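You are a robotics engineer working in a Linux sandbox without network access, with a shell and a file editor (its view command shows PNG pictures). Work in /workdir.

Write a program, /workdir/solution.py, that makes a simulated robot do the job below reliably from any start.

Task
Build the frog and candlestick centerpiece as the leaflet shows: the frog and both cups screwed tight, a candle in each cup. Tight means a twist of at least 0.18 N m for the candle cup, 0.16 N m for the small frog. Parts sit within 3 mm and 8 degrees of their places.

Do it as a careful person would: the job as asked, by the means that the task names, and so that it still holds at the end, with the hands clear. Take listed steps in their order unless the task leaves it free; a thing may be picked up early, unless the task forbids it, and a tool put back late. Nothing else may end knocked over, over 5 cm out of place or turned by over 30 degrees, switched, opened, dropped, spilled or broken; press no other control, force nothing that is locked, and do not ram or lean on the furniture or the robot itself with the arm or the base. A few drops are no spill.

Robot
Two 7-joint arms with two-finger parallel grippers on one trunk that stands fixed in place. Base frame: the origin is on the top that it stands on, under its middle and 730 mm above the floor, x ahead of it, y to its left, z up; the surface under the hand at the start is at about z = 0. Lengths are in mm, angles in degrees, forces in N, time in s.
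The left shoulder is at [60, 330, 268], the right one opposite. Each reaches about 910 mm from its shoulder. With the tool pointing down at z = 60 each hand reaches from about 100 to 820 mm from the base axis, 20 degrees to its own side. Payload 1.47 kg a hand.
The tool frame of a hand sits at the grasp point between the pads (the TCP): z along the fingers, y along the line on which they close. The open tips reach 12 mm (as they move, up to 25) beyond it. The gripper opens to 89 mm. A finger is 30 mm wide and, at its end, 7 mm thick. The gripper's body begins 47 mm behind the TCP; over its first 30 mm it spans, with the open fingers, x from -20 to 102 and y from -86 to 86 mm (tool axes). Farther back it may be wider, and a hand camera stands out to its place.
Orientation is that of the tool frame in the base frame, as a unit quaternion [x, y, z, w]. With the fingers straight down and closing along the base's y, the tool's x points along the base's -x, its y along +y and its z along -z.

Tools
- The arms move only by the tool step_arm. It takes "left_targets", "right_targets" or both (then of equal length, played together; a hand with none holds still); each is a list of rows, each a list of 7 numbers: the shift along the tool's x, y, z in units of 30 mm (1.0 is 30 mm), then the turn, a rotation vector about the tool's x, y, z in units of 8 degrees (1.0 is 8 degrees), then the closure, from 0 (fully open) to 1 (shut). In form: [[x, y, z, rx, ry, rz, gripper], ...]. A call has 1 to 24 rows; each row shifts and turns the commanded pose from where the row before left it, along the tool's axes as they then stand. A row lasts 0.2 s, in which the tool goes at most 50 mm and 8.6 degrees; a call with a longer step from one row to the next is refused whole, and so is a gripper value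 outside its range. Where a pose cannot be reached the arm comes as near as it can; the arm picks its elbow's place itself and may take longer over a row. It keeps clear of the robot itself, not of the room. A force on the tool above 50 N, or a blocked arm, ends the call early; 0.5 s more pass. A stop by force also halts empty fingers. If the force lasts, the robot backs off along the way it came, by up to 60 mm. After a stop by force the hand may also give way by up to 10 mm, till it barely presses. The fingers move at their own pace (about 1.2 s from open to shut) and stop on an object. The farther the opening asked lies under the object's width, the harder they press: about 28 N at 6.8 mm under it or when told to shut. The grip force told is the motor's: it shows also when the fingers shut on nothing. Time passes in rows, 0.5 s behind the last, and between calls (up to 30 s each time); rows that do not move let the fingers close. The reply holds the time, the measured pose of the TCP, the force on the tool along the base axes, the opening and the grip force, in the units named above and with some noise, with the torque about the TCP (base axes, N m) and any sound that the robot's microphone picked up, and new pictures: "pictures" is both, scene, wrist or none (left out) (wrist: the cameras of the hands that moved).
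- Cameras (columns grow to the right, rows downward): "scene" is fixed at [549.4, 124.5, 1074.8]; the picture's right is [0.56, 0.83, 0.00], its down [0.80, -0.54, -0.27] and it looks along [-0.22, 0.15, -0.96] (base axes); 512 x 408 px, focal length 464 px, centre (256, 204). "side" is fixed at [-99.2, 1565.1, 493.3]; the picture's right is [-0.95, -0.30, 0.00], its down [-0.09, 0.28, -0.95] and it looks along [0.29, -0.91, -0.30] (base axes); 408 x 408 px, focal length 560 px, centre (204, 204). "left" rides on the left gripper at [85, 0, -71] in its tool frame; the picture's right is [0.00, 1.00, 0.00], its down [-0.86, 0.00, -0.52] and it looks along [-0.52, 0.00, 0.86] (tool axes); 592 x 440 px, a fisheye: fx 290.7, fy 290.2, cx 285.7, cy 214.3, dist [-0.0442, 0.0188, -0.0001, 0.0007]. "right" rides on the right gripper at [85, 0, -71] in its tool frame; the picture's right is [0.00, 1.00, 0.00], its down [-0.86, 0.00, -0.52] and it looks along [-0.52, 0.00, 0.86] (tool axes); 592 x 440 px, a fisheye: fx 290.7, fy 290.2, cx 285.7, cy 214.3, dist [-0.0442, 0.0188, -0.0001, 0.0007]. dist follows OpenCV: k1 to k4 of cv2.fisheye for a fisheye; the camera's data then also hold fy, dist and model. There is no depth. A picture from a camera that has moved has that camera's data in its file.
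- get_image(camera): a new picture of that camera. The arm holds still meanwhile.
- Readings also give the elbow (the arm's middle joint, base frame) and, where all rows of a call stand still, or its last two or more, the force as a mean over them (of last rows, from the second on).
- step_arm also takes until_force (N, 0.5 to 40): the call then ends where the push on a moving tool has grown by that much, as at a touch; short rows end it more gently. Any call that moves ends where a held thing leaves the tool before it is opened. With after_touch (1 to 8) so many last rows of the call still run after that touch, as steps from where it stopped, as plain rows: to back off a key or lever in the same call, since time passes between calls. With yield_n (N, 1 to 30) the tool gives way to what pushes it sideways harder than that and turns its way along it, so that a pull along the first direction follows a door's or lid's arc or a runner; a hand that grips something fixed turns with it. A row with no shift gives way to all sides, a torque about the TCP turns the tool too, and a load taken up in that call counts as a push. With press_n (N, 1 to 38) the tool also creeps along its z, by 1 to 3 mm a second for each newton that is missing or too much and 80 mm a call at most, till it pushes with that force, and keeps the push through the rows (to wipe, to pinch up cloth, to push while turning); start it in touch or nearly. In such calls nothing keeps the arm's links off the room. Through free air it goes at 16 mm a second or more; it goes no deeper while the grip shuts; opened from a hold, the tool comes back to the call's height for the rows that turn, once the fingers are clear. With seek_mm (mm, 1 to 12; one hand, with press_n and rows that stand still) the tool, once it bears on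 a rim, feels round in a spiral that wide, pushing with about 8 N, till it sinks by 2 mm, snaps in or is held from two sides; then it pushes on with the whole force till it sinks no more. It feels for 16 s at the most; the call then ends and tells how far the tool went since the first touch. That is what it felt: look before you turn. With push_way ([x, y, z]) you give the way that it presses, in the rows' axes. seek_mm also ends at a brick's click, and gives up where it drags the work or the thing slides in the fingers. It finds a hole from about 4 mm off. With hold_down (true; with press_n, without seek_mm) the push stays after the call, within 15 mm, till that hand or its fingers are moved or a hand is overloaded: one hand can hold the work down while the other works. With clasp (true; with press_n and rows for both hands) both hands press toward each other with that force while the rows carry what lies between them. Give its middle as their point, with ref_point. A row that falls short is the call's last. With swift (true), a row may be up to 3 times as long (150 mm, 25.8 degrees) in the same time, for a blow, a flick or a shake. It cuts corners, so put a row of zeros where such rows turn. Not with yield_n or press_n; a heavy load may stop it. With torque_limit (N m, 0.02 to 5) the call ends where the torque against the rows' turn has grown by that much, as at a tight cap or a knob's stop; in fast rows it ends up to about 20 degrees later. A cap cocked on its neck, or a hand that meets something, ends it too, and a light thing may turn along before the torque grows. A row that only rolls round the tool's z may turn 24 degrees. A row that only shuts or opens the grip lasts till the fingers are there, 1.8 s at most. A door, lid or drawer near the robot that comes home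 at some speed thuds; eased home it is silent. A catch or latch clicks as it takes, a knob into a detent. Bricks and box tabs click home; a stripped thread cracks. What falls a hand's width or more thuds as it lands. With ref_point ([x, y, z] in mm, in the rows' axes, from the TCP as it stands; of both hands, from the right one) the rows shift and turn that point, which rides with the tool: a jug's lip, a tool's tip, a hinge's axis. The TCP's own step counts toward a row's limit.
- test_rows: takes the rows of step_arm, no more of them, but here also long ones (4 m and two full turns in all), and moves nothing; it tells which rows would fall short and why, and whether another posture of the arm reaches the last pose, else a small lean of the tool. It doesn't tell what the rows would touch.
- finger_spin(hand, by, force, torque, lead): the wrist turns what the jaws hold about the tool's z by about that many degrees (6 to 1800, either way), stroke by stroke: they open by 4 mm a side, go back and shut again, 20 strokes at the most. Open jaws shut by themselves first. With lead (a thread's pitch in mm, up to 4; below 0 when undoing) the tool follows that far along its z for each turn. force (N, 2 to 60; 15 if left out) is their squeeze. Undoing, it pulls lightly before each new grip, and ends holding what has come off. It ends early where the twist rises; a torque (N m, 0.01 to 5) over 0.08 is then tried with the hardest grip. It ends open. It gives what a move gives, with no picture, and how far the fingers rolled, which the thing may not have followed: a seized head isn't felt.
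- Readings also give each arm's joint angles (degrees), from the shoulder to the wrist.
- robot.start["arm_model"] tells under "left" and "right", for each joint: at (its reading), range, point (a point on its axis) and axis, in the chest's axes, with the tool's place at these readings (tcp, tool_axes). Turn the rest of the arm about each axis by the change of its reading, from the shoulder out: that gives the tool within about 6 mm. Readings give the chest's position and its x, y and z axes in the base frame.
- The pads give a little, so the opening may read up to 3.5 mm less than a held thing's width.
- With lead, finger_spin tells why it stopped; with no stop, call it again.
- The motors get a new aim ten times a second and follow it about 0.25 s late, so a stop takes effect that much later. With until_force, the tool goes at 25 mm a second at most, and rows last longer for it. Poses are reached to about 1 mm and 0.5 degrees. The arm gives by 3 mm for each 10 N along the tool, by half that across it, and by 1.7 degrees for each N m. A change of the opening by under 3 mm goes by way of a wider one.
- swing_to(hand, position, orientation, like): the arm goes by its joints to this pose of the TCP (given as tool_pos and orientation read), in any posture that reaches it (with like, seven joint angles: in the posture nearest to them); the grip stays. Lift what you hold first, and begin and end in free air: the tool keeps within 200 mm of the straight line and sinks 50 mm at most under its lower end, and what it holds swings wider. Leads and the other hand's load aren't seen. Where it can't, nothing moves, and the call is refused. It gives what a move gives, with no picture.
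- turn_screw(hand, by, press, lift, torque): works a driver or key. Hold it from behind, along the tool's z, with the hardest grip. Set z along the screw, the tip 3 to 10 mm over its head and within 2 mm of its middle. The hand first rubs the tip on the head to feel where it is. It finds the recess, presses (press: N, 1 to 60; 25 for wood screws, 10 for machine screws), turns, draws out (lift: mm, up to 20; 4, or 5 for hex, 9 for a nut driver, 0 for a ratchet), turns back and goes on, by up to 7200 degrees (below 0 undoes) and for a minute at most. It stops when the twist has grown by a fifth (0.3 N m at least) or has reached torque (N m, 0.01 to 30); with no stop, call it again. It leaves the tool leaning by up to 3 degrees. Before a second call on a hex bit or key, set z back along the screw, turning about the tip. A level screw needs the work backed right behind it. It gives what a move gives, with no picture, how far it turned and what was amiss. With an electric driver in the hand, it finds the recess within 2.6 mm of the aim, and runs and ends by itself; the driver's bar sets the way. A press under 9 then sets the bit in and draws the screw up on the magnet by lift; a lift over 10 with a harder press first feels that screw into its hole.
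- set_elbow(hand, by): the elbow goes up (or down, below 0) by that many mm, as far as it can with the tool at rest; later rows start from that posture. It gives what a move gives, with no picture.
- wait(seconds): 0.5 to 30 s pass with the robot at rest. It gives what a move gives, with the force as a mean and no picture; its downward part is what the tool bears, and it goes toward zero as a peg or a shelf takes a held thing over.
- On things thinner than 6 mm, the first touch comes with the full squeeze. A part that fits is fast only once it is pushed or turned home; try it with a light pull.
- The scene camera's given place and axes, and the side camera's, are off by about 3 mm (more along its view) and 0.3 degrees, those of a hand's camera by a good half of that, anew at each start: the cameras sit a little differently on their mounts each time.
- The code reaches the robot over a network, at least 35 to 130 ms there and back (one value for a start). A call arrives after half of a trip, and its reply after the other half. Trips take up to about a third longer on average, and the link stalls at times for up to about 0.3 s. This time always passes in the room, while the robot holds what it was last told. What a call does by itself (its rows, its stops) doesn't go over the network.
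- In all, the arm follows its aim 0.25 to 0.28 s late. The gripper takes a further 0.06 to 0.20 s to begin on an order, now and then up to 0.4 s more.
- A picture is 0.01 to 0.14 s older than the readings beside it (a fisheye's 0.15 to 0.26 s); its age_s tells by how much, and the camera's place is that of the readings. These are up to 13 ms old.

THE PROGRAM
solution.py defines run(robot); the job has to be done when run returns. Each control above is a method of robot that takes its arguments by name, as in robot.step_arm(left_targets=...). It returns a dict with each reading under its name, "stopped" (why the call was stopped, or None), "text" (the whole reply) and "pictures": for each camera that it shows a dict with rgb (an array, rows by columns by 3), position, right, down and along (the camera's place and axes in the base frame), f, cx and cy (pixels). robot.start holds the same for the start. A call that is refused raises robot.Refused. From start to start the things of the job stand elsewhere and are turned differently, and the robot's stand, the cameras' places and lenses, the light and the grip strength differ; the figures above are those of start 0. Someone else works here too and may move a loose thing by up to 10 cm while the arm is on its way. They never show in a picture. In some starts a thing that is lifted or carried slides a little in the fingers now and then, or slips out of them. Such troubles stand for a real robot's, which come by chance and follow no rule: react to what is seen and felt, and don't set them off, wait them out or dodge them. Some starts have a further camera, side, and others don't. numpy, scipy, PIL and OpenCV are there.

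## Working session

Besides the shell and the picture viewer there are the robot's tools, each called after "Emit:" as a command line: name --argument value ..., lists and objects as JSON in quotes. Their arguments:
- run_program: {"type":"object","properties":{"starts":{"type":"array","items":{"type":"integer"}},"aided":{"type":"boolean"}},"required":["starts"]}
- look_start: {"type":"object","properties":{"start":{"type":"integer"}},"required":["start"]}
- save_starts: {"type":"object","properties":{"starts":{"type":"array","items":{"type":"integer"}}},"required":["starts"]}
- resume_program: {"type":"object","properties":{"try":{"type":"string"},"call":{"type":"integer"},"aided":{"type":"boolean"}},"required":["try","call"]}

Start 0 reads:
time_s: 0.0
left_tool_pos: [428.7, 503.4, 262.1]
left_orientation: [0.0, 1.0, 0.0, 0.001]
left_ft_force: [-0.3, 0.3, 0.3]
left_torque: [0.0, -0.02, -0.01]
left_opening: 89.0
left_finger_force: 0.1
left_joint angles: [-76.5, -19.5, 45.6, 124.7, 14.8, 69.8, 142.2]
left_elbow: [80.7, 260.3, 556.7]
right_tool_pos: [461.7, 32.8, 306.7]
right_orientation: [0.0, 1.0, 0.0, 0.0]
right_ft_force: [-0.3, -0.8, 0.3]
right_torque: [-0.01, 0.0, 0.03]
right_opening: 88.8
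right_finger_force: 0.1
right_joint angles: [35.1, 12.5, 8.0, 88.6, -1.8, 79.0, -136.7]
right_elbow: [149.6, -256.8, 543.8]
chest position: [-0.1, -0.1, 268.0]
chest axes: [[1.0, 0.0, 0.0], [0.0, 1.0, 0.0], [0.0, 0.0, 1.0]]
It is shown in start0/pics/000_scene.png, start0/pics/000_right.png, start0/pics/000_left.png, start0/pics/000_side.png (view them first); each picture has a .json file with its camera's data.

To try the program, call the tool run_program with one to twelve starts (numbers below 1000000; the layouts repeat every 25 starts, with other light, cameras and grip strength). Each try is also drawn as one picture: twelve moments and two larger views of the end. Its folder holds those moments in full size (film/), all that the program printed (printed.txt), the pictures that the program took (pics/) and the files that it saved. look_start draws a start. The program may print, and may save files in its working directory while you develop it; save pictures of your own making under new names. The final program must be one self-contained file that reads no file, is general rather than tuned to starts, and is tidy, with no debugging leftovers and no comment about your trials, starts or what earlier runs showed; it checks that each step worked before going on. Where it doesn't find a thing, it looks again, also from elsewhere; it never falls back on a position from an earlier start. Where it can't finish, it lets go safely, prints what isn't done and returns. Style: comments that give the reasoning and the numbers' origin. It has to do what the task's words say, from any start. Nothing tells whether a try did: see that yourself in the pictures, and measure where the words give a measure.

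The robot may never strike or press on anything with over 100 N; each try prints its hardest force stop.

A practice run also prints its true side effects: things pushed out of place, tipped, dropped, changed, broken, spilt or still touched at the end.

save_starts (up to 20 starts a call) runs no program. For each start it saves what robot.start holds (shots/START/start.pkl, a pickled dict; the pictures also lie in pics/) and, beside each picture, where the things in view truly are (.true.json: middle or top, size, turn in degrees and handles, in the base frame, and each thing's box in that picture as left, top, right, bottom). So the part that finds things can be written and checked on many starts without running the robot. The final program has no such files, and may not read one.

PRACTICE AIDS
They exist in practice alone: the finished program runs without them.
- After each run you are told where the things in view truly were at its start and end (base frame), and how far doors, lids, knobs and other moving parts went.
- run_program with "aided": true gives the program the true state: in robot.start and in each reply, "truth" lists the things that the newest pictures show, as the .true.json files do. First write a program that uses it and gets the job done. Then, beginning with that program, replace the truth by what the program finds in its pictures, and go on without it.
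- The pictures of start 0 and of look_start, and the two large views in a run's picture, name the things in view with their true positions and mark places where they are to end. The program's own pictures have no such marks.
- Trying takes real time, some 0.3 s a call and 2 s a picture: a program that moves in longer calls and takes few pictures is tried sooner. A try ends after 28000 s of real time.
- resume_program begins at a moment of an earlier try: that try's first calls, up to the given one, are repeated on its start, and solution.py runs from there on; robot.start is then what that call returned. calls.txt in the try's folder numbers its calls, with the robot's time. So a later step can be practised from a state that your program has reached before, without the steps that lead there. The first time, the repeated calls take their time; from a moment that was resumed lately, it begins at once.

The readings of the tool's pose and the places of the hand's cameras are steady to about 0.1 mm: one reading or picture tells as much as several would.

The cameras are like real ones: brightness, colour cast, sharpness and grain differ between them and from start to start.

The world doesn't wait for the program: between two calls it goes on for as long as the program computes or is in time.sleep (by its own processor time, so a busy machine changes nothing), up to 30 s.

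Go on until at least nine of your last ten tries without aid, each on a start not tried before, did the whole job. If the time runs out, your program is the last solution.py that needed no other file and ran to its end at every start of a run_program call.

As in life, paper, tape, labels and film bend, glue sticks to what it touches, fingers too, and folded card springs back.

```bash
cd /workdir; ls -laR . | head -50; for f in start0/pics/*.json; do echo $f; cat $f; echo; done; nproc; free -g; python3 -V; pip list 2>/dev/null
```

```text
.:
total 16
drwxr-xr-x  4 agent agent 4096 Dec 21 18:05 .
drwxr-xr-x 22 root  root  4096 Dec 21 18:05 ..
drwxr-xr-x  2 agent agent 4096 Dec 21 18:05 pics
drwxr-xr-x  3 agent agent 4096 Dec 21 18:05 start0

./pics:
total 8
drwxr-xr-x 2 agent agent 4096 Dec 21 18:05 .
drwxr-xr-x 4 agent agent 4096 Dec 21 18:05 ..

./start0:
total 12
drwxr-xr-x 3 agent agent 4096 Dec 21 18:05 .
drwxr-xr-x 4 agent agent 4096 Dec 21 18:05 ..
drwxr-xr-x 2 agent agent 4096 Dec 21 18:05 pics

./start0/pics:
total 1264
drwxr-xr-x 2 agent agent   4096 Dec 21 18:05 .
drwxr-xr-x 3 agent agent   4096 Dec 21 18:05 ..
-rw-r--r-- 1 agent agent    271 Jan  1  1970 000_left.json
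-rw-r--r-- 1 agent agent 320507 Jan  1  1970 000_left.png
-rw-r--r-- 1 agent agent    267 Jan  1  1970 000_right.json
-rw-r--r-- 1 agent agent 350070 Jan  1  1970 000_right.png
-rw-r--r-- 1 agent agent    194 Jan  1  1970 000_scene.json
-rw-r--r-- 1 agent agent 324346 Jan  1  1970 000_scene.png
-rw-r--r-- 1 agent agent    197 Jan  1  1970 000_side.json
-rw-r--r-- 1 agent agent 262402 Jan  1  1970 000_side.png
start0/pics/000_left.json
{"position": [343.2, 501.6, 332.3], "right": [-0.0007, 1.0, -0.0006], "down": [0.8554, 0.0009, 0.5181], "along": [0.5181, -0.0003, -0.8554], "f": 290.7, "cx": 285.7, "cy": 214.3, "fy": 290.2, "dist": [-0.0442, 0.0188, -0.0001, 0.0007], "model": "fisheye", "age_s": 0.208}
start0/pics/000_right.json
{"position": [377.0, 33.0, 377.9], "right": [-0.0007, 1.0, -0.0001], "down": [0.856, 0.0007, 0.5169], "along": [0.5169, 0.0003, -0.856], "f": 290.7, "cx": 285.7, "cy": 214.3, "fy": 290.2, "dist": [-0.0442, 0.0188, -0.0001, 0.0007], "model": "fisheye", "age_s": 0.218}
start0/pics/000_scene.json
{"position": [549.4, 124.5, 1074.8], "right": [0.5576, 0.8301, 0.0], "down": [0.799, -0.5368, -0.2709], "along": [-0.2249, 0.1511, -0.9626], "f": 463.6, "cx": 256.0, "cy": 204.0, "age_s": 0.114}
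start0/pics/000_side.json
{"position": [-99.2, 1565.1, 493.3], "right": [-0.9531, -0.3027, 0.0], "down": [-0.0905, 0.2848, -0.9543], "along": [0.2889, -0.9095, -0.2988], "f": 560.5, "cx": 204.0, "cy": 204.0, "age_s": 0.109}
2
               total        used        free      shared  buff/cache   available
Mem:               3           0           3           0           0           3
Swap:              0           0           0
Python 3.13.15
```

View /workdir/start0/pics/000_scene.png

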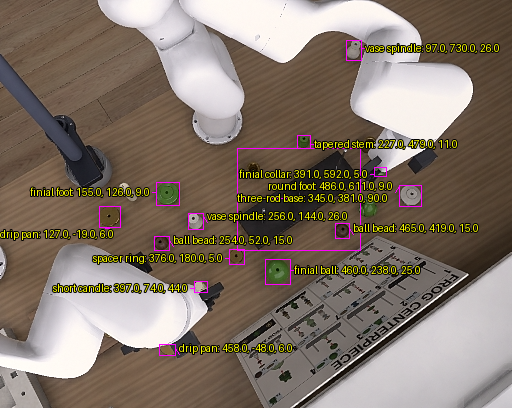

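View /workdir/start0/pics/000_right.png

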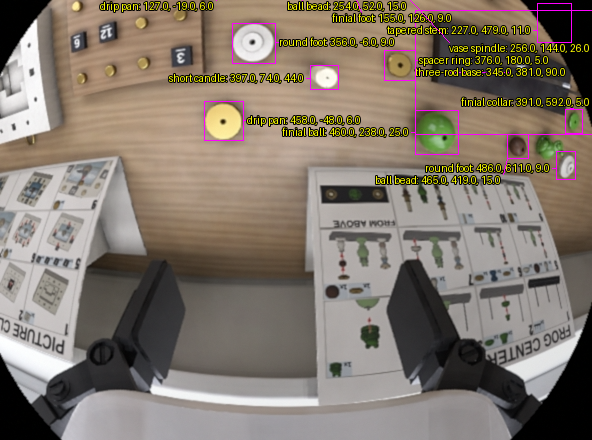

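View /workdir/start0/pics/000_left.png

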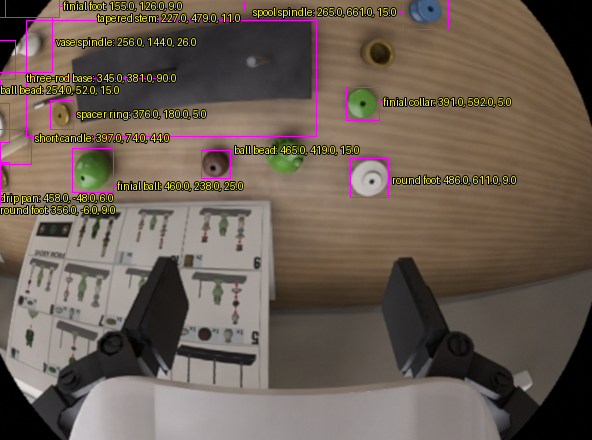

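View /workdir/start0/pics/000_side.png

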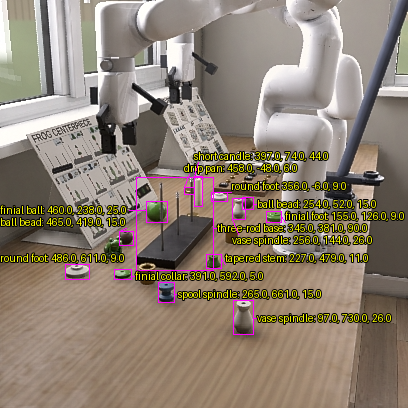

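Emit:
save_starts --starts '[0,1,2,3,4,5,6,7,8,9,10,11,12]'

```text
shots/0: start.pkl, pics/000_scene.true.json, pics/000_right.true.json, pics/000_left.true.json, pics/000_side.true.json
shots/1: start.pkl, pics/000_scene.true.json, pics/000_right.true.json, pics/000_left.true.json, pics/000_side.true.json
shots/2: start.pkl, pics/000_scene.true.json, pics/000_right.true.json, pics/000_left.true.json, pics/000_side.true.json
shots/3: start.pkl, pics/000_scene.true.json, pics/000_right.true.json, pics/000_left.true.json, pics/000_side.true.json
shots/4: start.pkl, pics/000_scene.true.json, pics/000_right.true.json, pics/000_left.true.json, pics/000_side.true.json
shots/5: start.pkl, pics/000_scene.true.json, pics/000_right.true.json, pics/000_left.true.json, pics/000_side.true.json
shots/6: start.pkl, pics/000_scene.true.json, pics/000_right.true.json, pics/000_left.true.json, pics/000_side.true.json
shots/7: start.pkl, pics/000_scene.true.json, pics/000_right.true.json, pics/000_left.true.json, pics/000_side.true.json
shots/8: start.pkl, pics/000_scene.true.json, pics/000_right.true.json, pics/000_left.true.json, pics/000_side.true.json
shots/9: start.pkl, pics/000_scene.true.json, pics/000_right.true.json, pics/000_left.true.json, pics/000_side.true.json
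shots/10: start.pkl, pics/000_scene.true.json, pics/000_right.true.json, pics/000_left.true.json, pics/000_side.true.json
shots/11: start.pkl, pics/000_scene.true.json, pics/000_right.true.json, pics/000_left.true.json, pics/000_side.true.json
shots/12: start.pkl, pics/000_scene.true.json, pics/000_right.true.json, pics/000_left.true.json, pics/000_side.true.json
```

```bash
cd /workdir; python3 -c "
import numpy, scipy, cv2, PIL; print(numpy.__version__, scipy.__version__, cv2.__version__, PIL.__version__)"; python3 -c "import matplotlib" ; python3 -c "import sklearn"; python3 -c "import torch"; which gcc g++ cc; ls shots shots/0 shots/0/pics
```

```text
2.3.5 1.16.1 4.12.0 12.3.0
shots:
0
1
10
11
12
2
3
4
5
6
7
8
9

shots/0:
pics
start.pkl

shots/0/pics:
000_left.json
000_left.png
000_left.true.json
000_right.json
000_right.png
000_right.true.json
000_scene.json
000_scene.png
000_scene.true.json
000_side.json
000_side.png
000_side.true.jsonTraceback (most recent call last):
  File "<string>", line 1, in <module>
    import matplotlib
ModuleNotFoundError: No module named 'matplotlib'
Traceback (most recent call last):
  File "<string>", line 1, in <module>
    import sklearn
ModuleNotFoundError: No module named 'sklearn'
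Traceback (most recent call last):
  File "<string>", line 1, in <module>
    import torch
ModuleNotFoundError: No module named 'torch'
which: no gcc in (/usr/local/sbin:/usr/local/bin:/usr/sbin:/usr/bin:/sbin:/bin)
which: no g++ in (/usr/local/sbin:/usr/local/bin:/usr/sbin:/usr/bin:/sbin:/bin)
which: no cc in (/usr/local/sbin:/usr/local/bin:/usr/sbin:/usr/bin:/sbin:/bin)
```

Emit:
save_starts --starts '[13,14,15,16,17,18,19,20,21,22,23,24]'

```text
shots/13: start.pkl, pics/000_scene.true.json, pics/000_right.true.json, pics/000_left.true.json, pics/000_side.true.json
shots/14: start.pkl, pics/000_scene.true.json, pics/000_right.true.json, pics/000_left.true.json, pics/000_side.true.json
shots/15: start.pkl, pics/000_scene.true.json, pics/000_right.true.json, pics/000_left.true.json, pics/000_side.true.json
shots/16: start.pkl, pics/000_scene.true.json, pics/000_right.true.json, pics/000_left.true.json, pics/000_side.true.json
shots/17: start.pkl, pics/000_scene.true.json, pics/000_right.true.json, pics/000_left.true.json, pics/000_side.true.json
shots/18: start.pkl, pics/000_scene.true.json, pics/000_right.true.json, pics/000_left.true.json, pics/000_side.true.json
shots/19: start.pkl, pics/000_scene.true.json, pics/000_right.true.json, pics/000_left.true.json, pics/000_side.true.json
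shots/20: start.pkl, pics/000_scene.true.json, pics/000_right.true.json, pics/000_left.true.json, pics/000_side.true.json
shots/21: start.pkl, pics/000_scene.true.json, pics/000_right.true.json, pics/000_left.true.json, pics/000_side.true.json
shots/22: start.pkl, pics/000_scene.true.json, pics/000_right.true.json, pics/000_left.true.json, pics/000_side.true.json
shots/23: start.pkl, pics/000_scene.true.json, pics/000_right.true.json, pics/000_left.true.json, pics/000_side.true.json
shots/24: start.pkl, pics/000_scene.true.json, pics/000_right.true.json, pics/000_left.true.json, pics/000_side.true.json
```

```bash
cd /workdir; cat shots/0/pics/000_scene.true.json; echo; python3 -c "
import pickle
s=pickle.load(open('shots/0/start.pkl','rb'))
for k,v in s.items():
    if k=='pictures':
        for c,p in v.items(): print(c,{a:(b.shape if a=='rgb' else b) for a,b in p.items()})
    else: print(k,':',v)
"
```

```text
{"time_s": 0.0, "things": [{"name": "three-rod base", "centre": [345.0, 381.0, 90.0], "size": [300.0, 90.0, 180.0], "yaw": -89.0, "tilt": 0, "foot_top_z": [0.0, 180.0], "box": [237, 148, 360, 250]}, {"name": "round foot", "centre": [486.0, 611.0, 9.0], "size": [50.0, 50.0, 18.0], "yaw": -21.0, "tilt": 0, "foot_top_z": [0.0, 18.0], "box": [399, 185, 421, 206]}, {"name": "ball bead", "centre": [254.0, 52.0, 15.0], "size": [34.0, 34.0, 29.0], "yaw": -145.0, "tilt": 0, "foot_top_z": [0.0, 29.0], "box": [154, 236, 169, 250]}, {"name": "vase spindle", "centre": [97.0, 730.0, 26.0], "size": [35.0, 35.0, 52.0], "yaw": -47.0, "tilt": 0, "foot_top_z": [0.0, 52.0], "box": [346, 40, 361, 60]}, {"name": "spacer ring", "centre": [376.0, 180.0, 5.0], "size": [34.0, 34.0, 9.0], "yaw": 165.0, "tilt": 0, "foot_top_z": [0.0, 9.0], "box": [229, 249, 244, 264]}, {"name": "spool spindle",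 "centre": [265.0, 661.0, 15.0], "size": [30.0, 30.0, 30.0], "yaw": 180.0, "tilt": 0, "foot_top_z": [0.0, 30.0]}, {"name": "drip pan", "centre": [458.0, -48.0, 6.0], "size": [50.0, 50.0, 11.0], "yaw": -61.0, "tilt": 0, "foot_top_z": [0.0, 11.0], "box": [159, 344, 175, 355]}, {"name": "finial foot", "centre": [155.0, 126.0, 9.0], "size": [56.0, 56.0, 17.0], "yaw": 28.0, "tilt": 0, "foot_top_z": [0.0, 17.0], "box": [156, 182, 179, 205]}, {"name": "tapered stem", "centre": [227.0, 479.0, 11.0], "size": [32.0, 32.0, 22.0], "yaw": 47.0, "tilt": 0, "foot_top_z": [0.0, 22.0], "box": [297, 135, 310, 148]}, {"name": "finial collar", "centre": [391.0, 592.0, 5.0], "size": [36.0, 36.0, 10.0], "yaw": 175.0, "tilt": 0, "foot_top_z": [0.0, 10.0], "box": [374, 167, 386, 176]}, {"name": "finial ball", "centre": [460.0, 238.0, 25.0], "size": [56.0, 56.0, 50.0], "yaw": 100.0, "tilt": 0, "foot_top_z": [0.0, 50.0], "box": [265, 259, 290, 284]}, {"name": "round foot", "centre": [356.0, -6.0, 9.0], "size": [50.0, 50.0, 18.0], "yaw": -115.0, "tilt": 0, "foot_top_z": [0.0, 18.0]}, {"name": "vase spindle", "centre": [256.0, 144.0, 26.0], "size": [35.0, 35.0, 52.0], "yaw": -159.0, "tilt": 0, "foot_top_z": [0.0, 52.0], "box": [188, 213, 203, 229]}, {"name": "ball bead", "centre": [465.0, 419.0, 15.0], "size": [34.0, 34.0, 29.0], "yaw": 72.0, "tilt": 0, "foot_top_z": [0.0, 29.0], "box": [335, 223, 349, 238]}, {"name": "drip pan", "centre": [127.0, -19.0, 6.0], "size": [50.0, 50.0, 11.0], "yaw": 166.0, "tilt": 0, "foot_top_z": [0.0, 11.0], "box": [99, 206, 120, 227]}, {"name": "short candle", "centre": [397.0, 74.0, 44.0], "size": [22.0, 22.0, 88.0], "yaw": -28.0, "tilt": 0, "foot_top_z": [0.0, 88.0], "box": [194, 281, 207, 292]}]}
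stopped : None
text : time_s: 0.0
left_tool_pos: [428.7, 503.4, 262.1]
left_orientation: [0.0, 1.0, 0.0, 0.001]
left_ft_force: [-0.3, 0.3, 0.3]
left_torque: [0.0, -0.02, -0.01]
left_opening: 89.0
left_finger_force: 0.1
left_joint angles: [-76.5, -19.5, 45.6, 124.7, 14.8, 69.8, 142.2]
left_elbow: [80.7, 260.3, 556.7]
right_tool_pos: [461.7, 32.8, 306.7]
right_orientation: [0.0, 1.0, 0.0, 0.0]
right_ft_force: [-0.3, -0.8, 0.3]
right_torque: [-0.01, 0.0, 0.03]
right_opening: 88.8
right_finger_force: 0.1
right_joint angles: [35.1, 12.5, 8.0, 88.6, -1.8, 79.0, -136.7]
right_elbow: [149.6, -256.8, 543.8]
chest position: [-0.1, -0.1, 268.0]
chest axes: [[1.0, 0.0, 0.0], [0.0, 1.0, 0.0], [0.0, 0.0, 1.0]]
time_s : 0.0
left_tool_pos : [428.7, 503.4, 262.1]
left_orientation : [0.0, 1.0, 0.0, 0.001]
left_ft_force : [-0.3, 0.3, 0.3]
left_torque : [0.0, -0.02, -0.01]
left_opening : 89.0
left_finger_force : 0.1
left_joint angles : [-76.5, -19.5, 45.6, 124.7, 14.8, 69.8, 142.2]
left_elbow : [80.7, 260.3, 556.7]
right_tool_pos : [461.7, 32.8, 306.7]
right_orientation : [0.0, 1.0, 0.0, 0.0]
right_ft_force : [-0.3, -0.8, 0.3]
right_torque : [-0.01, 0.0, 0.03]
right_opening : 88.8
right_finger_force : 0.1
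right_joint angles : [35.1, 12.5, 8.0, 88.6, -1.8, 79.0, -136.7]
right_elbow : [149.6, -256.8, 543.8]
chest position : [-0.1, -0.1, 268.0]
chest axes : [[1.0, 0.0, 0.0], [0.0, 1.0, 0.0], [0.0, 0.0, 1.0]]
scene {'position': array([ 549.4,  124.5, 1074.8]), 'right': array([0.5576, 0.8301, 0.    ]), 'down': array([ 0.799 , -0.5368, -0.2709]), 'along': array([-0.2249,  0.1511, -0.9626]), 'f': 463.6, 'cx': 256.0, 'cy': 204.0, 'age_s': 0.114, 'rgb': (408, 512, 3)}
right {'position': array([377. ,  33. , 377.9]), 'right': array([-7.e-04,  1.e+00, -1.e-04]), 'down': array([8.560e-01, 7.000e-04, 5.169e-01]), 'along': array([ 5.169e-01,  3.000e-04, -8.560e-01]), 'f': 290.7, 'cx': 285.7, 'cy': 214.3, 'fy': 290.2, 'dist': array([-0.0442,  0.0188, -0.0001,  0.0007]), 'model': 'fisheye', 'age_s': 0.218, 'rgb': (440, 592, 3)}
left {'position': array([343.2, 501.6, 332.3]), 'right': array([-7.e-04,  1.e+00, -6.e-04]), 'down': array([0.8554, 0.0009, 0.5181]), 'along': array([ 5.181e-01, -3.000e-04, -8.554e-01]), 'f': 290.7, 'cx': 285.7, 'cy': 214.3, 'fy': 290.2, 'dist': array([-0.0442,  0.0188, -0.0001,  0.0007]), 'model': 'fisheye', 'age_s': 0.208, 'rgb': (440, 592, 3)}
side {'position': array([ -99.2, 1565.1,  493.3]), 'right': array([-0.9531, -0.3027,  0.    ]), 'down': array([-0.0905,  0.2848, -0.9543]), 'along': array([ 0.2889, -0.9095, -0.2988]), 'f': 560.5, 'cx': 204.0, 'cy': 204.0, 'age_s': 0.109, 'rgb': (408, 408, 3)}
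arm_model : {'left': {'at': [-76.47, -19.54, 45.57, 124.73, 14.79, 69.79, 142.19], 'range': [[-175.0, 175.0], [-116.0, 118.0], [-175.0, 175.0], [-3.0, 181.0], [-175.0, 175.0], [-95.0, 178.0], [-175.0, 175.0]], 'point': [[60.0, 330.0, 0.0], [60.0, 330.0, 0.0], [37.1, 234.7, 276.2], [81.6, 259.6, 288.5], [368.3, 456.9, 240.8], [368.3, 456.9, 240.8], [428.4, 503.4, 143.9]], 'axis': [[0.0, 0.0, -1.0], [-0.9723, 0.2339, 0.0], [0.0782, 0.3251, -0.9424], [-0.5232, 0.8181, 0.2388], [-0.742, -0.5751, 0.3446], [-0.6129, 0.7902, -0.0009], [-0.0013, 0.0001, 1.0]], 'slides': [False, False, False, False, False, False, False], 'tcp': [428.6, 503.4, -5.9], 'tool_axes': [[-1.0, 0.0001, -0.0013], [0.0001, 1.0, -0.0001], [0.0013, -0.0001, -1.0]]}, 'right': {'at': [35.11, 12.52, 8.04, 88.57, -1.77, 79.02, -136.7], 'range': [[-175.0, 175.0], [-116.0, 118.0], [-175.0, 175.0], [-3.0, 181.0], [-175.0, 175.0], [-95.0, 178.0], [-175.0, 175.0]], 'point': [[60.0, -330.0, 0.0], [60.0, -330.0, 0.0], [112.0, -293.5, 286.1], [149.2, -258.3, 274.8], [406.3, -19.3, 285.7], [406.3, -19.3, 285.7], [461.7, 32.8, 188.7]], 'axis': [[0.0, 0.0, 1.0], [-0.5751, 0.8181, 0.0], [0.1773, 0.1247, 0.9762], [-0.6812, 0.7315, 0.0303], [0.7145, 0.6733, -0.1903], [-0.6858, 0.7278, -0.0001], [0.0001, 0.0, -1.0]], 'slides': [False, False, False, False, False, False, False], 'tcp': [461.7, 32.8, 38.9], 'tool_axes': [[-1.0, 0.0001, -0.0001], [0.0001, 1.0, 0.0], [0.0001, 0.0, -1.0]]}}
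```

```bash
cd /workdir; python3 -c "
import json,glob,pickle
for s in range(25):
    th={}
    for f in glob.glob(f'shots/{s}/pics/*.true.json'):
        for t in json.load(open(f))['things']:
            th[(t['name'],tuple(t['centre']))]=t
    st=pickle.load(open(f'shots/{s}/start.pkl','rb'))
    print('== start',s, list(st['pictures']), st['left_tool_pos'], st['right_tool_pos'], st['chest position'], st['pictures']['scene']['position'],len(th))
    if s<6:
      for k in sorted(th):
        t=th[k]; print('   ',t['name'],t['centre'],t['size'],t['yaw'],t['tilt'],t['foot_top_z'],{a:b for a,b in t.items() if a not in ('name','centre','size','yaw','tilt','foot_top_z','box')})
"
mkdir -p view; python3 -c "
from PIL import Image
for c in ['scene','left','right','side']:
    im=Image.open(f'shots/0/pics/000_{c}.png'); im.resize((im.width*3,im.height*3),Image.LANCZOS).save(f'view/s0_{c}.png')
"
```

```text
== start 0 ['scene', 'right', 'left', 'side'] [428.7, 503.4, 262.1] [461.7, 32.8, 306.7] [-0.1, -0.1, 268.0] [ 549.4  124.5 1074.8] 16
    ball bead [254.0, 52.0, 15.0] [34.0, 34.0, 29.0] -145.0 0 [0.0, 29.0] {}
    ball bead [465.0, 419.0, 15.0] [34.0, 34.0, 29.0] 72.0 0 [0.0, 29.0] {}
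    drip pan [127.0, -19.0, 6.0] [50.0, 50.0, 11.0] 166.0 0 [0.0, 11.0] {}
    drip pan [458.0, -48.0, 6.0] [50.0, 50.0, 11.0] -61.0 0 [0.0, 11.0] {}
    finial ball [460.0, 238.0, 25.0] [56.0, 56.0, 50.0] 100.0 0 [0.0, 50.0] {}
    finial collar [391.0, 592.0, 5.0] [36.0, 36.0, 10.0] 175.0 0 [0.0, 10.0] {}
    finial foot [155.0, 126.0, 9.0] [56.0, 56.0, 17.0] 28.0 0 [0.0, 17.0] {}
    round foot [356.0, -6.0, 9.0] [50.0, 50.0, 18.0] -115.0 0 [0.0, 18.0] {}
    round foot [486.0, 611.0, 9.0] [50.0, 50.0, 18.0] -21.0 0 [0.0, 18.0] {}
    short candle [397.0, 74.0, 44.0] [22.0, 22.0, 88.0] -28.0 0 [0.0, 88.0] {}
    spacer ring [376.0, 180.0, 5.0] [34.0, 34.0, 9.0] 165.0 0 [0.0, 9.0] {}
    spool spindle [265.0, 661.0, 15.0] [30.0, 30.0, 30.0] 180.0 0 [0.0, 30.0] {}
    tapered stem [227.0, 479.0, 11.0] [32.0, 32.0, 22.0] 47.0 0 [0.0, 22.0] {}
    three-rod base [345.0, 381.0, 90.0] [300.0, 90.0, 180.0] -89.0 0 [0.0, 180.0] {}
    vase spindle [97.0, 730.0, 26.0] [35.0, 35.0, 52.0] -47.0 0 [0.0, 52.0] {}
    vase spindle [256.0, 144.0, 26.0] [35.0, 35.0, 52.0] -159.0 0 [0.0, 52.0] {}
== start 1 ['scene', 'right', 'left', 'side'] [387.0, -58.2, 317.3] [343.9, -432.8, 346.9] [0.1, 0.2, 268.0] [  -8.7  138.8 1083.6] 16
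    ball bead [213.0, -72.0, 15.0] [34.0, 34.0, 29.0] -166.0 0 [0.0, 29.0] {}
    ball bead [280.0, 284.0, 15.0] [34.0, 34.0, 29.0] -84.0 0 [0.0, 29.0] {}
    drip pan [261.0, -383.0, 6.0] [50.0, 50.0, 11.0] 54.0 0 [0.0, 11.0] {}
    drip pan [413.0, -296.0, 6.0] [50.0, 50.0, 11.0] 98.0 0 [0.0, 11.0] {}
    finial ball [220.0, -488.0, 25.0] [56.0, 56.0, 50.0] -118.0 0 [0.0, 50.0] {}
    finial collar [370.0, 227.0, 5.0] [36.0, 36.0, 10.0] 79.0 0 [0.0, 10.0] {}
    finial foot [439.0, -217.0, 9.0] [56.0, 56.0, 17.0] 108.0 0 [0.0, 17.0] {}
    round foot [78.0, -548.0, 9.0] [50.0, 50.0, 18.0] 23.0 0 [0.0, 18.0] {}
    round foot [143.0, 113.0, 9.0] [50.0, 50.0, 18.0] 4.0 0 [0.0, 18.0] {}
    short candle [156.0, -277.0, 44.0] [22.0, 22.0, 88.0] 11.0 0 [0.0, 88.0] {}
    spacer ring [85.0, -116.0, 5.0] [34.0, 34.0, 9.0] 85.0 0 [0.0, 9.0] {}
    spool spindle [355.0, 124.0, 15.0] [30.0, 30.0, 30.0] 122.0 0 [0.0, 30.0] {}
    tapered stem [203.0, 34.0, 11.0] [32.0, 32.0, 22.0] -68.0 0 [0.0, 22.0] {}
    three-rod base [321.0, -129.0, 90.0] [300.0, 90.0, 180.0] 90.0 0 [0.0, 180.0] {}
    vase spindle [290.0, 151.0, 26.0] [35.0, 35.0, 52.0] -144.0 0 [0.0, 52.0] {}
    vase spindle [396.0, -531.0, 26.0] [35.0, 35.0, 52.0] -175.0 0 [0.0, 52.0] {}
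== start 2 ['scene', 'right', 'left', 'side'] [460.7, -44.5, 222.3] [409.2, -428.1, 271.0] [0.0, 0.1, 268.0] [-102.6   91.  1035.8] 16
    ball bead [470.0, 239.0, 15.0] [34.0, 34.0, 29.0] 142.0 0 [0.0, 29.0] {}
    ball bead [480.0, -278.0, 15.0] [34.0, 34.0, 29.0] 70.0 0 [0.0, 29.0] {}
    drip pan [103.0, 53.0, 6.0] [50.0, 50.0, 11.0] 14.0 0 [0.0, 11.0] {}
    drip pan [524.0, -345.0, 6.0] [50.0, 50.0, 11.0] 92.0 0 [0.0, 11.0] {}
    finial ball [392.0, -231.0, 25.0] [56.0, 56.0, 50.0] -154.0 0 [0.0, 50.0] {}
    finial collar [38.0, 128.0, 5.0] [36.0, 36.0, 10.0] -15.0 0 [0.0, 10.0] {}
    finial foot [133.0, -402.0, 9.0] [56.0, 56.0, 17.0] 97.0 0 [0.0, 17.0] {}
    round foot [192.0, -177.0, 9.0] [50.0, 50.0, 18.0] -120.0 0 [0.0, 18.0] {}
    round foot [248.0, 291.0, 9.0] [50.0, 50.0, 18.0] 36.0 0 [0.0, 18.0] {}
    short candle [215.0, -399.0, 44.0] [22.0, 22.0, 88.0] 61.0 0 [0.0, 88.0] {}
    spacer ring [213.0, -279.0, 5.0] [34.0, 34.0, 9.0] 22.0 0 [0.0, 9.0] {}
    spool spindle [412.0, 253.0, 15.0] [30.0, 30.0, 30.0] -87.0 0 [0.0, 30.0] {}
    tapered stem [171.0, 94.0, 11.0] [32.0, 32.0, 22.0] 5.0 0 [0.0, 22.0] {}
    three-rod base [346.0, 8.0, 90.0] [300.0, 90.0, 180.0] -94.0 0 [0.0, 180.0] {}
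    vase spindle [250.0, 35.0, 26.0] [35.0, 35.0, 52.0] -129.0 0 [0.0, 52.0] {}
    vase spindle [302.0, -268.0, 26.0] [35.0, 35.0, 52.0] -35.0 0 [0.0, 52.0] {}
== start 3 ['scene', 'right', 'left', 'side'] [390.2, -34.2, 303.1] [186.6, -710.0, 255.5] [-0.2, -0.0, 268.1] [ 656.1 -182.2 1062.3] 16
    ball bead [117.0, -225.0, 15.0] [34.0, 34.0, 29.0] 76.0 0 [0.0, 29.0] {}
    ball bead [309.0, -34.0, 15.0] [34.0, 34.0, 29.0] 99.0 0 [0.0, 29.0] {}
    drip pan [120.0, -56.0, 6.0] [50.0, 50.0, 11.0] -153.0 0 [0.0, 11.0] {}
    drip pan [581.0, -502.0, 6.0] [50.0, 50.0, 11.0] -85.0 0 [0.0, 11.0] {}
    finial ball [413.0, -509.0, 25.0] [56.0, 56.0, 50.0] -1.0 0 [0.0, 50.0] {}
    finial collar [200.0, -170.0, 5.0] [36.0, 36.0, 10.0] 118.0 0 [0.0, 10.0] {}
    finial foot [136.0, -431.0, 9.0] [56.0, 56.0, 17.0] 50.0 0 [0.0, 17.0] {}
    round foot [243.0, 161.0, 9.0] [50.0, 50.0, 18.0] -36.0 0 [0.0, 18.0] {}
    round foot [404.0, -607.0, 9.0] [50.0, 50.0, 18.0] -57.0 0 [0.0, 18.0] {}
    short candle [522.0, -549.0, 44.0] [22.0, 22.0, 88.0] -102.0 0 [0.0, 88.0] {}
    spacer ring [222.0, -361.0, 5.0] [34.0, 34.0, 9.0] 127.0 0 [0.0, 9.0] {}
    spool spindle [433.0, -124.0, 15.0] [30.0, 30.0, 30.0] 61.0 0 [0.0, 30.0] {}
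    tapered stem [614.0, 53.0, 11.0] [32.0, 32.0, 22.0] -10.0 0 [0.0, 22.0] {}
    three-rod base [343.0, -231.0, 90.0] [300.0, 90.0, 180.0] -90.0 0 [0.0, 180.0] {}
    vase spindle [342.0, -484.0, 26.0] [35.0, 35.0, 52.0] 174.0 0 [0.0, 52.0] {}
    vase spindle [388.0, 56.0, 26.0] [35.0, 35.0, 52.0] -1.0 0 [0.0, 52.0] {}
== start 4 ['scene', 'right', 'left', 'side'] [384.0, -77.2, 303.8] [68.3, -730.6, 300.6] [-0.0, -0.0, 268.2] [ 198.7 -188.9 1125.9] 16
    ball bead [215.0, -627.0, 15.0] [34.0, 34.0, 29.0] -162.0 0 [0.0, 29.0] {}
    ball bead [391.0, -55.0, 15.0] [34.0, 34.0, 29.0] 107.0 0 [0.0, 29.0] {}
    drip pan [209.0, -151.0, 6.0] [50.0, 50.0, 11.0] 43.0 0 [0.0, 11.0] {}
    drip pan [440.0, -722.0, 6.0] [50.0, 50.0, 11.0] -178.0 0 [0.0, 11.0] {}
    finial ball [116.0, -439.0, 25.0] [56.0, 56.0, 50.0] -158.0 0 [0.0, 50.0] {}
    finial collar [216.0, 9.0, 5.0] [36.0, 36.0, 10.0] -143.0 0 [0.0, 10.0] {}
    finial foot [118.0, -554.0, 9.0] [56.0, 56.0, 17.0] 174.0 0 [0.0, 17.0] {}
    round foot [130.0, -5.0, 9.0] [50.0, 50.0, 18.0] 34.0 0 [0.0, 18.0] {}
    round foot [200.0, -540.0, 9.0] [50.0, 50.0, 18.0] -59.0 0 [0.0, 18.0] {}
    short candle [409.0, -569.0, 44.0] [22.0, 22.0, 88.0] -60.0 0 [0.0, 88.0] {}
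    spacer ring [235.0, -328.0, 5.0] [34.0, 34.0, 9.0] -92.0 0 [0.0, 9.0] {}
    spool spindle [430.0, -178.0, 15.0] [30.0, 30.0, 30.0] -25.0 0 [0.0, 30.0] {}
    tapered stem [330.0, 67.0, 11.0] [32.0, 32.0, 22.0] 144.0 0 [0.0, 22.0] {}
    three-rod base [334.0, -336.0, 90.0] [300.0, 90.0, 180.0] -89.0 0 [0.0, 180.0] {}
    vase spindle [425.0, -271.0, 26.0] [35.0, 35.0, 52.0] -120.0 0 [0.0, 52.0] {}
    vase spindle [451.0, -380.0, 26.0] [35.0, 35.0, 52.0] -111.0 0 [0.0, 52.0] {}
== start 5 ['scene', 'right', 'left', 'side'] [441.0, 291.8, 251.5] [377.8, -103.1, 317.5] [-0.1, 0.0, 268.0] [-144.3   31.5 1450.5] 16
    ball bead [142.0, 157.0, 15.0] [34.0, 34.0, 29.0] -102.0 0 [0.0, 29.0] {}
    ball bead [465.0, 14.0, 15.0] [34.0, 34.0, 29.0] -132.0 0 [0.0, 29.0] {}
    drip pan [56.0, -95.0, 6.0] [50.0, 50.0, 11.0] 129.0 0 [0.0, 11.0] {}
    drip pan [224.0, 61.0, 6.0] [50.0, 50.0, 11.0] -23.0 0 [0.0, 11.0] {}
    finial ball [412.0, -254.0, 25.0] [56.0, 56.0, 50.0] 149.0 0 [0.0, 50.0] {}
    finial collar [186.0, 283.0, 5.0] [36.0, 36.0, 10.0] 157.0 0 [0.0, 10.0] {}
    finial foot [118.0, -199.0, 9.0] [56.0, 56.0, 17.0] 86.0 0 [0.0, 17.0] {}
    round foot [457.0, 410.0, 9.0] [50.0, 50.0, 18.0] -6.0 0 [0.0, 18.0] {}
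    round foot [575.0, -372.0, 9.0] [50.0, 50.0, 18.0] -22.0 0 [0.0, 18.0] {}
    short candle [320.0, -137.0, 44.0] [22.0, 22.0, 88.0] 45.0 0 [0.0, 88.0] {}
    spacer ring [284.0, 402.0, 5.0] [34.0, 34.0, 9.0] 180.0 0 [0.0, 9.0] {}
    spool spindle [355.0, 322.0, 15.0] [30.0, 30.0, 30.0] -26.0 0 [0.0, 30.0] {}
    tapered stem [460.0, 243.0, 11.0] [32.0, 32.0, 22.0] 15.0 0 [0.0, 22.0] {}
    three-rod base [361.0, 49.0, 90.0] [300.0, 90.0, 180.0] -87.0 0 [0.0, 180.0] {}
    vase spindle [251.0, -201.0, 26.0] [35.0, 35.0, 52.0] 121.0 0 [0.0, 52.0] {}
    vase spindle [256.0, 276.0, 26.0] [35.0, 35.0, 52.0] -144.0 0 [0.0, 52.0] {}
== start 6 ['scene', 'right', 'left', 'side'] [458.1, -65.3, 222.1] [68.4, -730.4, 286.4] [0.0, 0.1, 267.9] [ 279.3 -212.1 1142.9] 16
== start 7 ['scene', 'right', 'left', 'side'] [329.0, 464.1, 352.2] [459.9, 52.0, 256.3] [-0.1, -0.1, 267.9] [ 288.   -92.4 1063.2] 16
== start 8 ['scene', 'right', 'left', 'side'] [509.6, 108.6, 248.2] [376.3, -269.6, 342.6] [0.0, 0.1, 268.0] [ 139.9  -53.9 1094.8] 16
== start 9 ['scene', 'right', 'left', 'side'] [420.6, 193.0, 275.3] [367.2, -135.4, 346.5] [-0.0, 0.1, 268.1] [-98.2 -11.8 787.9] 16
== start 10 ['scene', 'right', 'left', 'side'] [508.8, -26.5, 265.2] [345.4, -530.6, 352.2] [-0.1, -0.1, 268.1] [  43.    99.8 1060.3] 16
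== start 11 ['scene', 'right', 'left', 'side'] [462.5, -18.8, 278.8] [68.6, -730.2, 352.1] [0.1, -0.0, 268.0] [ 475.3 -343.2 1069.8] 16
== start 12 ['scene', 'right', 'left', 'side'] [461.1, -41.1, 223.0] [364.8, -479.4, 350.5] [0.0, -0.1, 268.1] [ 219.9   21.2 1100.8] 16
== start 13 ['scene', 'right', 'left', 'side'] [462.6, 401.3, 303.6] [389.5, -40.6, 313.2] [-0.1, 0.2, 267.9] [ -26.7  -14.4 1023. ] 16
== start 14 ['scene', 'right', 'left', 'side'] [357.8, 159.6, 319.2] [437.1, -152.4, 292.6] [0.1, -0.1, 268.1] [-134.8  -79.8 1091.9] 16
== start 15 ['scene', 'right', 'left', 'side'] [371.9, 275.5, 349.3] [527.7, -54.6, 268.3] [-0.1, 0.1, 268.0] [  -4.6   10.  1158.9] 16
== start 16 ['scene', 'right', 'left', 'side'] [340.3, 193.8, 349.4] [371.6, -123.3, 309.5] [0.1, -0.1, 268.0] [ 663.2  137.5 1452.9] 16
== start 17 ['scene', 'right', 'left', 'side'] [461.9, -25.8, 326.5] [411.5, -490.9, 260.4] [-0.0, 0.1, 268.2] [  26.4   -7.7 1056. ] 16
== start 18 ['scene', 'right', 'left', 'side'] [461.8, -34.4, 272.9] [68.3, -730.5, 269.8] [-0.1, -0.1, 268.1] [ 419.3 -193.1 1088.2] 16
== start 19 ['scene', 'right', 'left', 'side'] [461.7, -32.2, 330.6] [408.9, -518.6, 331.0] [0.1, -0.1, 267.8] [ 413.6   55.2 1176.2] 16
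== start 20 ['scene', 'right', 'left', 'side'] [390.2, -35.3, 295.7] [379.1, -448.3, 332.0] [-0.1, -0.1, 268.0] [  15.7   36.4 1036.6] 16
== start 21 ['scene', 'right', 'left', 'side'] [421.4, 191.6, 289.1] [430.7, -169.1, 248.9] [0.1, -0.0, 268.0] [  38.7   -8.7 1056.3] 16
== start 22 ['scene', 'right', 'left', 'side'] [386.5, -62.4, 343.8] [375.9, -468.9, 338.6] [0.1, 0.1, 268.0] [ 541.4  126.8 1400.6] 16
== start 23 ['scene', 'right', 'left', 'side'] [460.9, -43.4, 258.9] [435.4, -465.1, 252.8] [0.1, 0.1, 268.1] [ -34.4   16.5 1152.3] 16
== start 24 ['scene', 'right', 'left', 'side'] [411.9, 210.9, 325.0] [364.0, -144.3, 340.8] [-0.1, -0.1, 267.9] [-103.8   10.   783. ] 16
```

View /workdir/view/s0_scene.png

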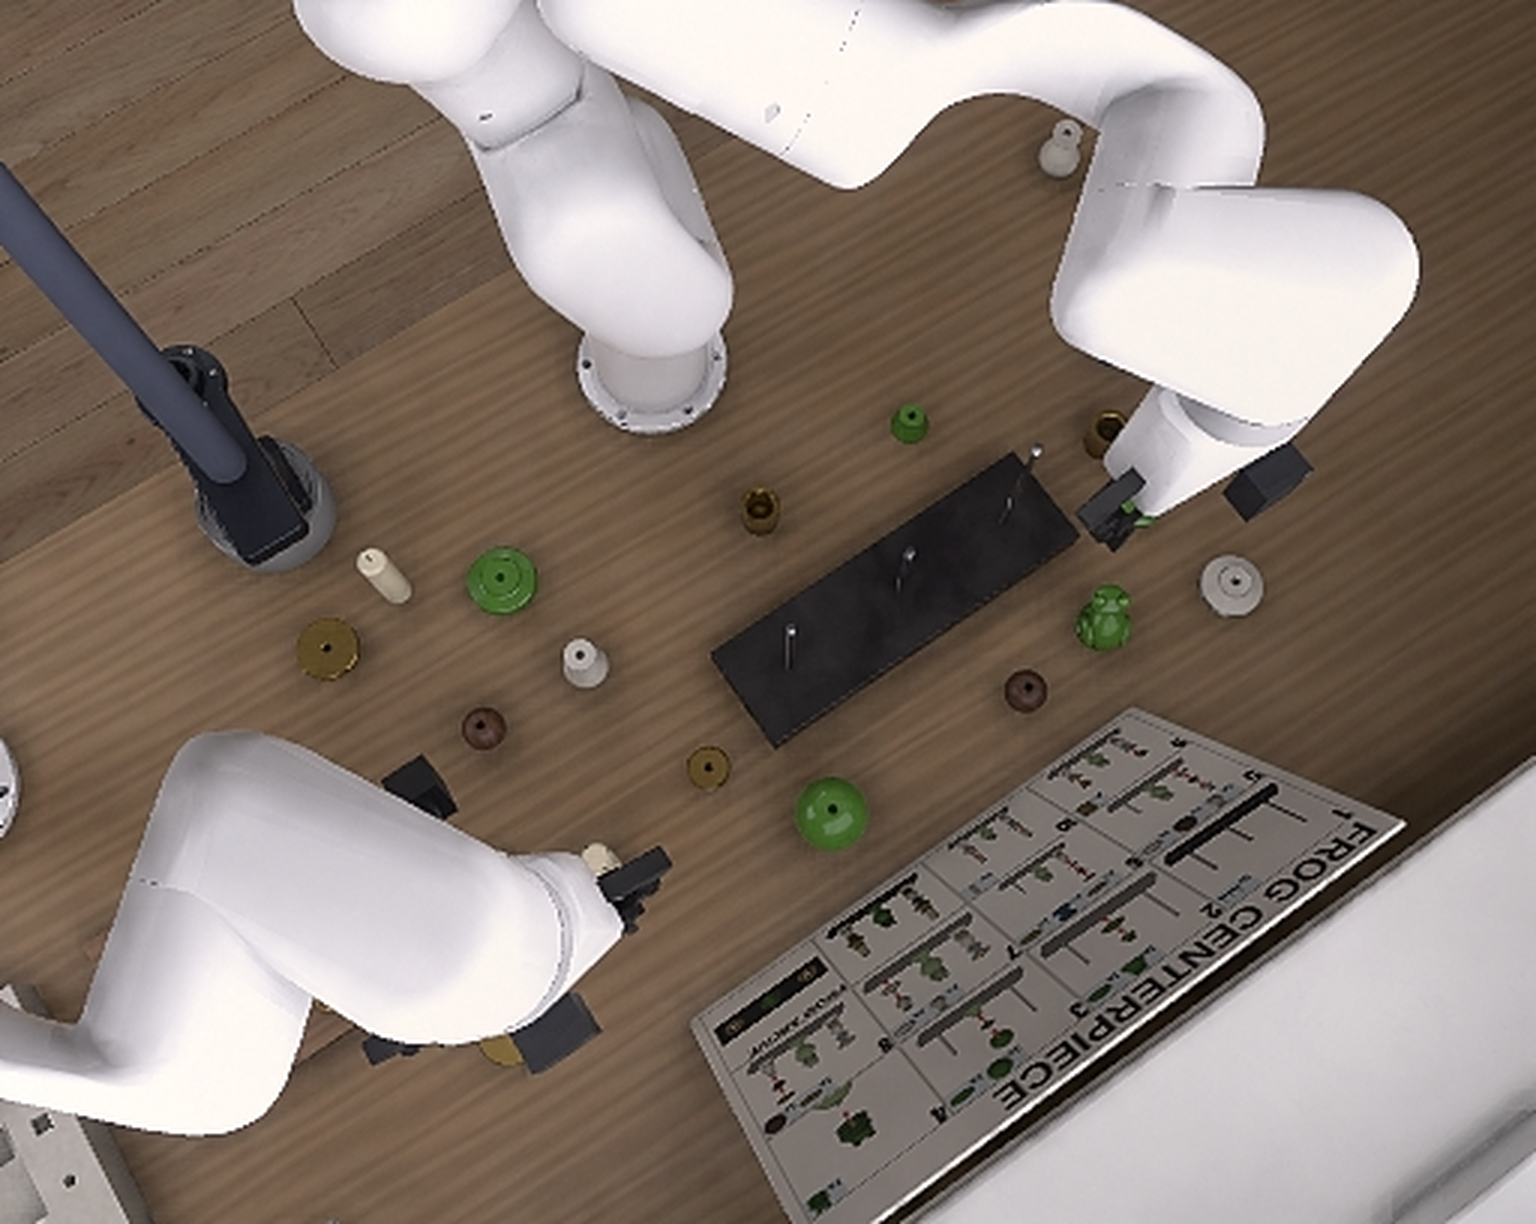

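View /workdir/view/s0_side.png

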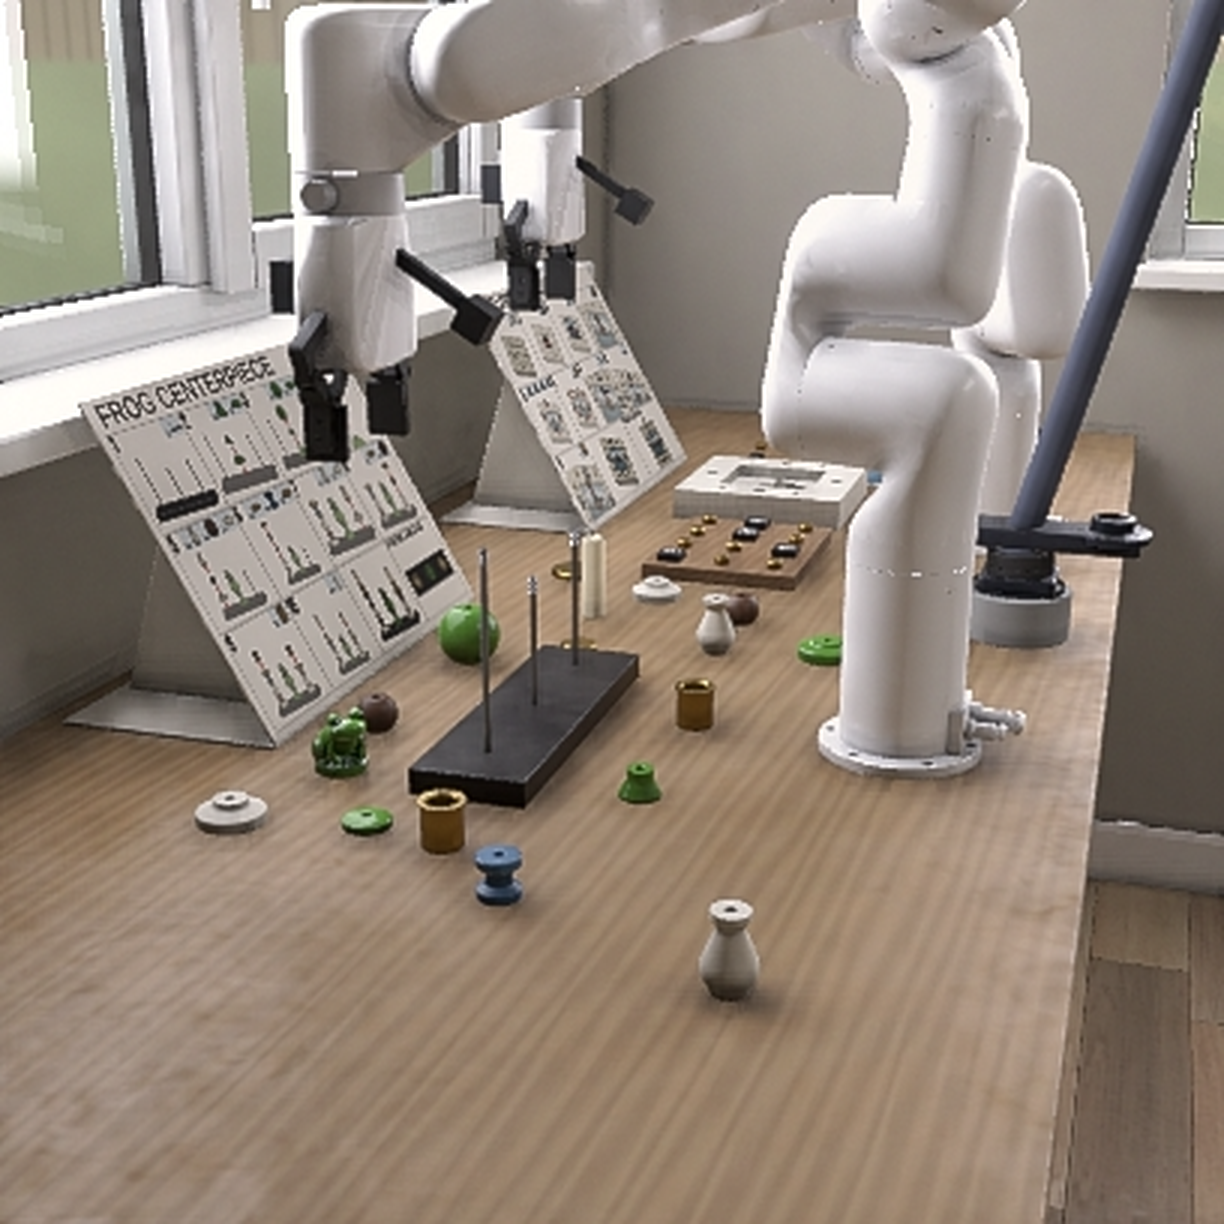

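```bash
cd /workdir; python3 -c "
from PIL import Image, ImageDraw
for k,rng in enumerate([range(0,9),range(9,18),range(18,25)]):
    W=Image.new('RGB',(512*3,408*3))
    for i,s in enumerate(rng):
        im=Image.open(f'shots/{s}/pics/000_scene.png').convert('RGB'); ImageDraw.Draw(im).text((4,4),str(s),fill=(255,255,0))
        W.paste(im,((i%3)*512,(i//3)*408))
    W.save(f'view/scenes{k}.png')
W=Image.new('RGB',(408*5,408*5))
for s in range(25):
    im=Image.open(f'shots/{s}/pics/000_side.png').convert('RGB').resize((408,408)); ImageDraw.Draw(im).text((4,4),str(s),fill=(255,255,0))
    W.paste(im,((s%5)*408,(s//5)*408))
W.save('view/sides.png')
"
```

```text
(no output)
```

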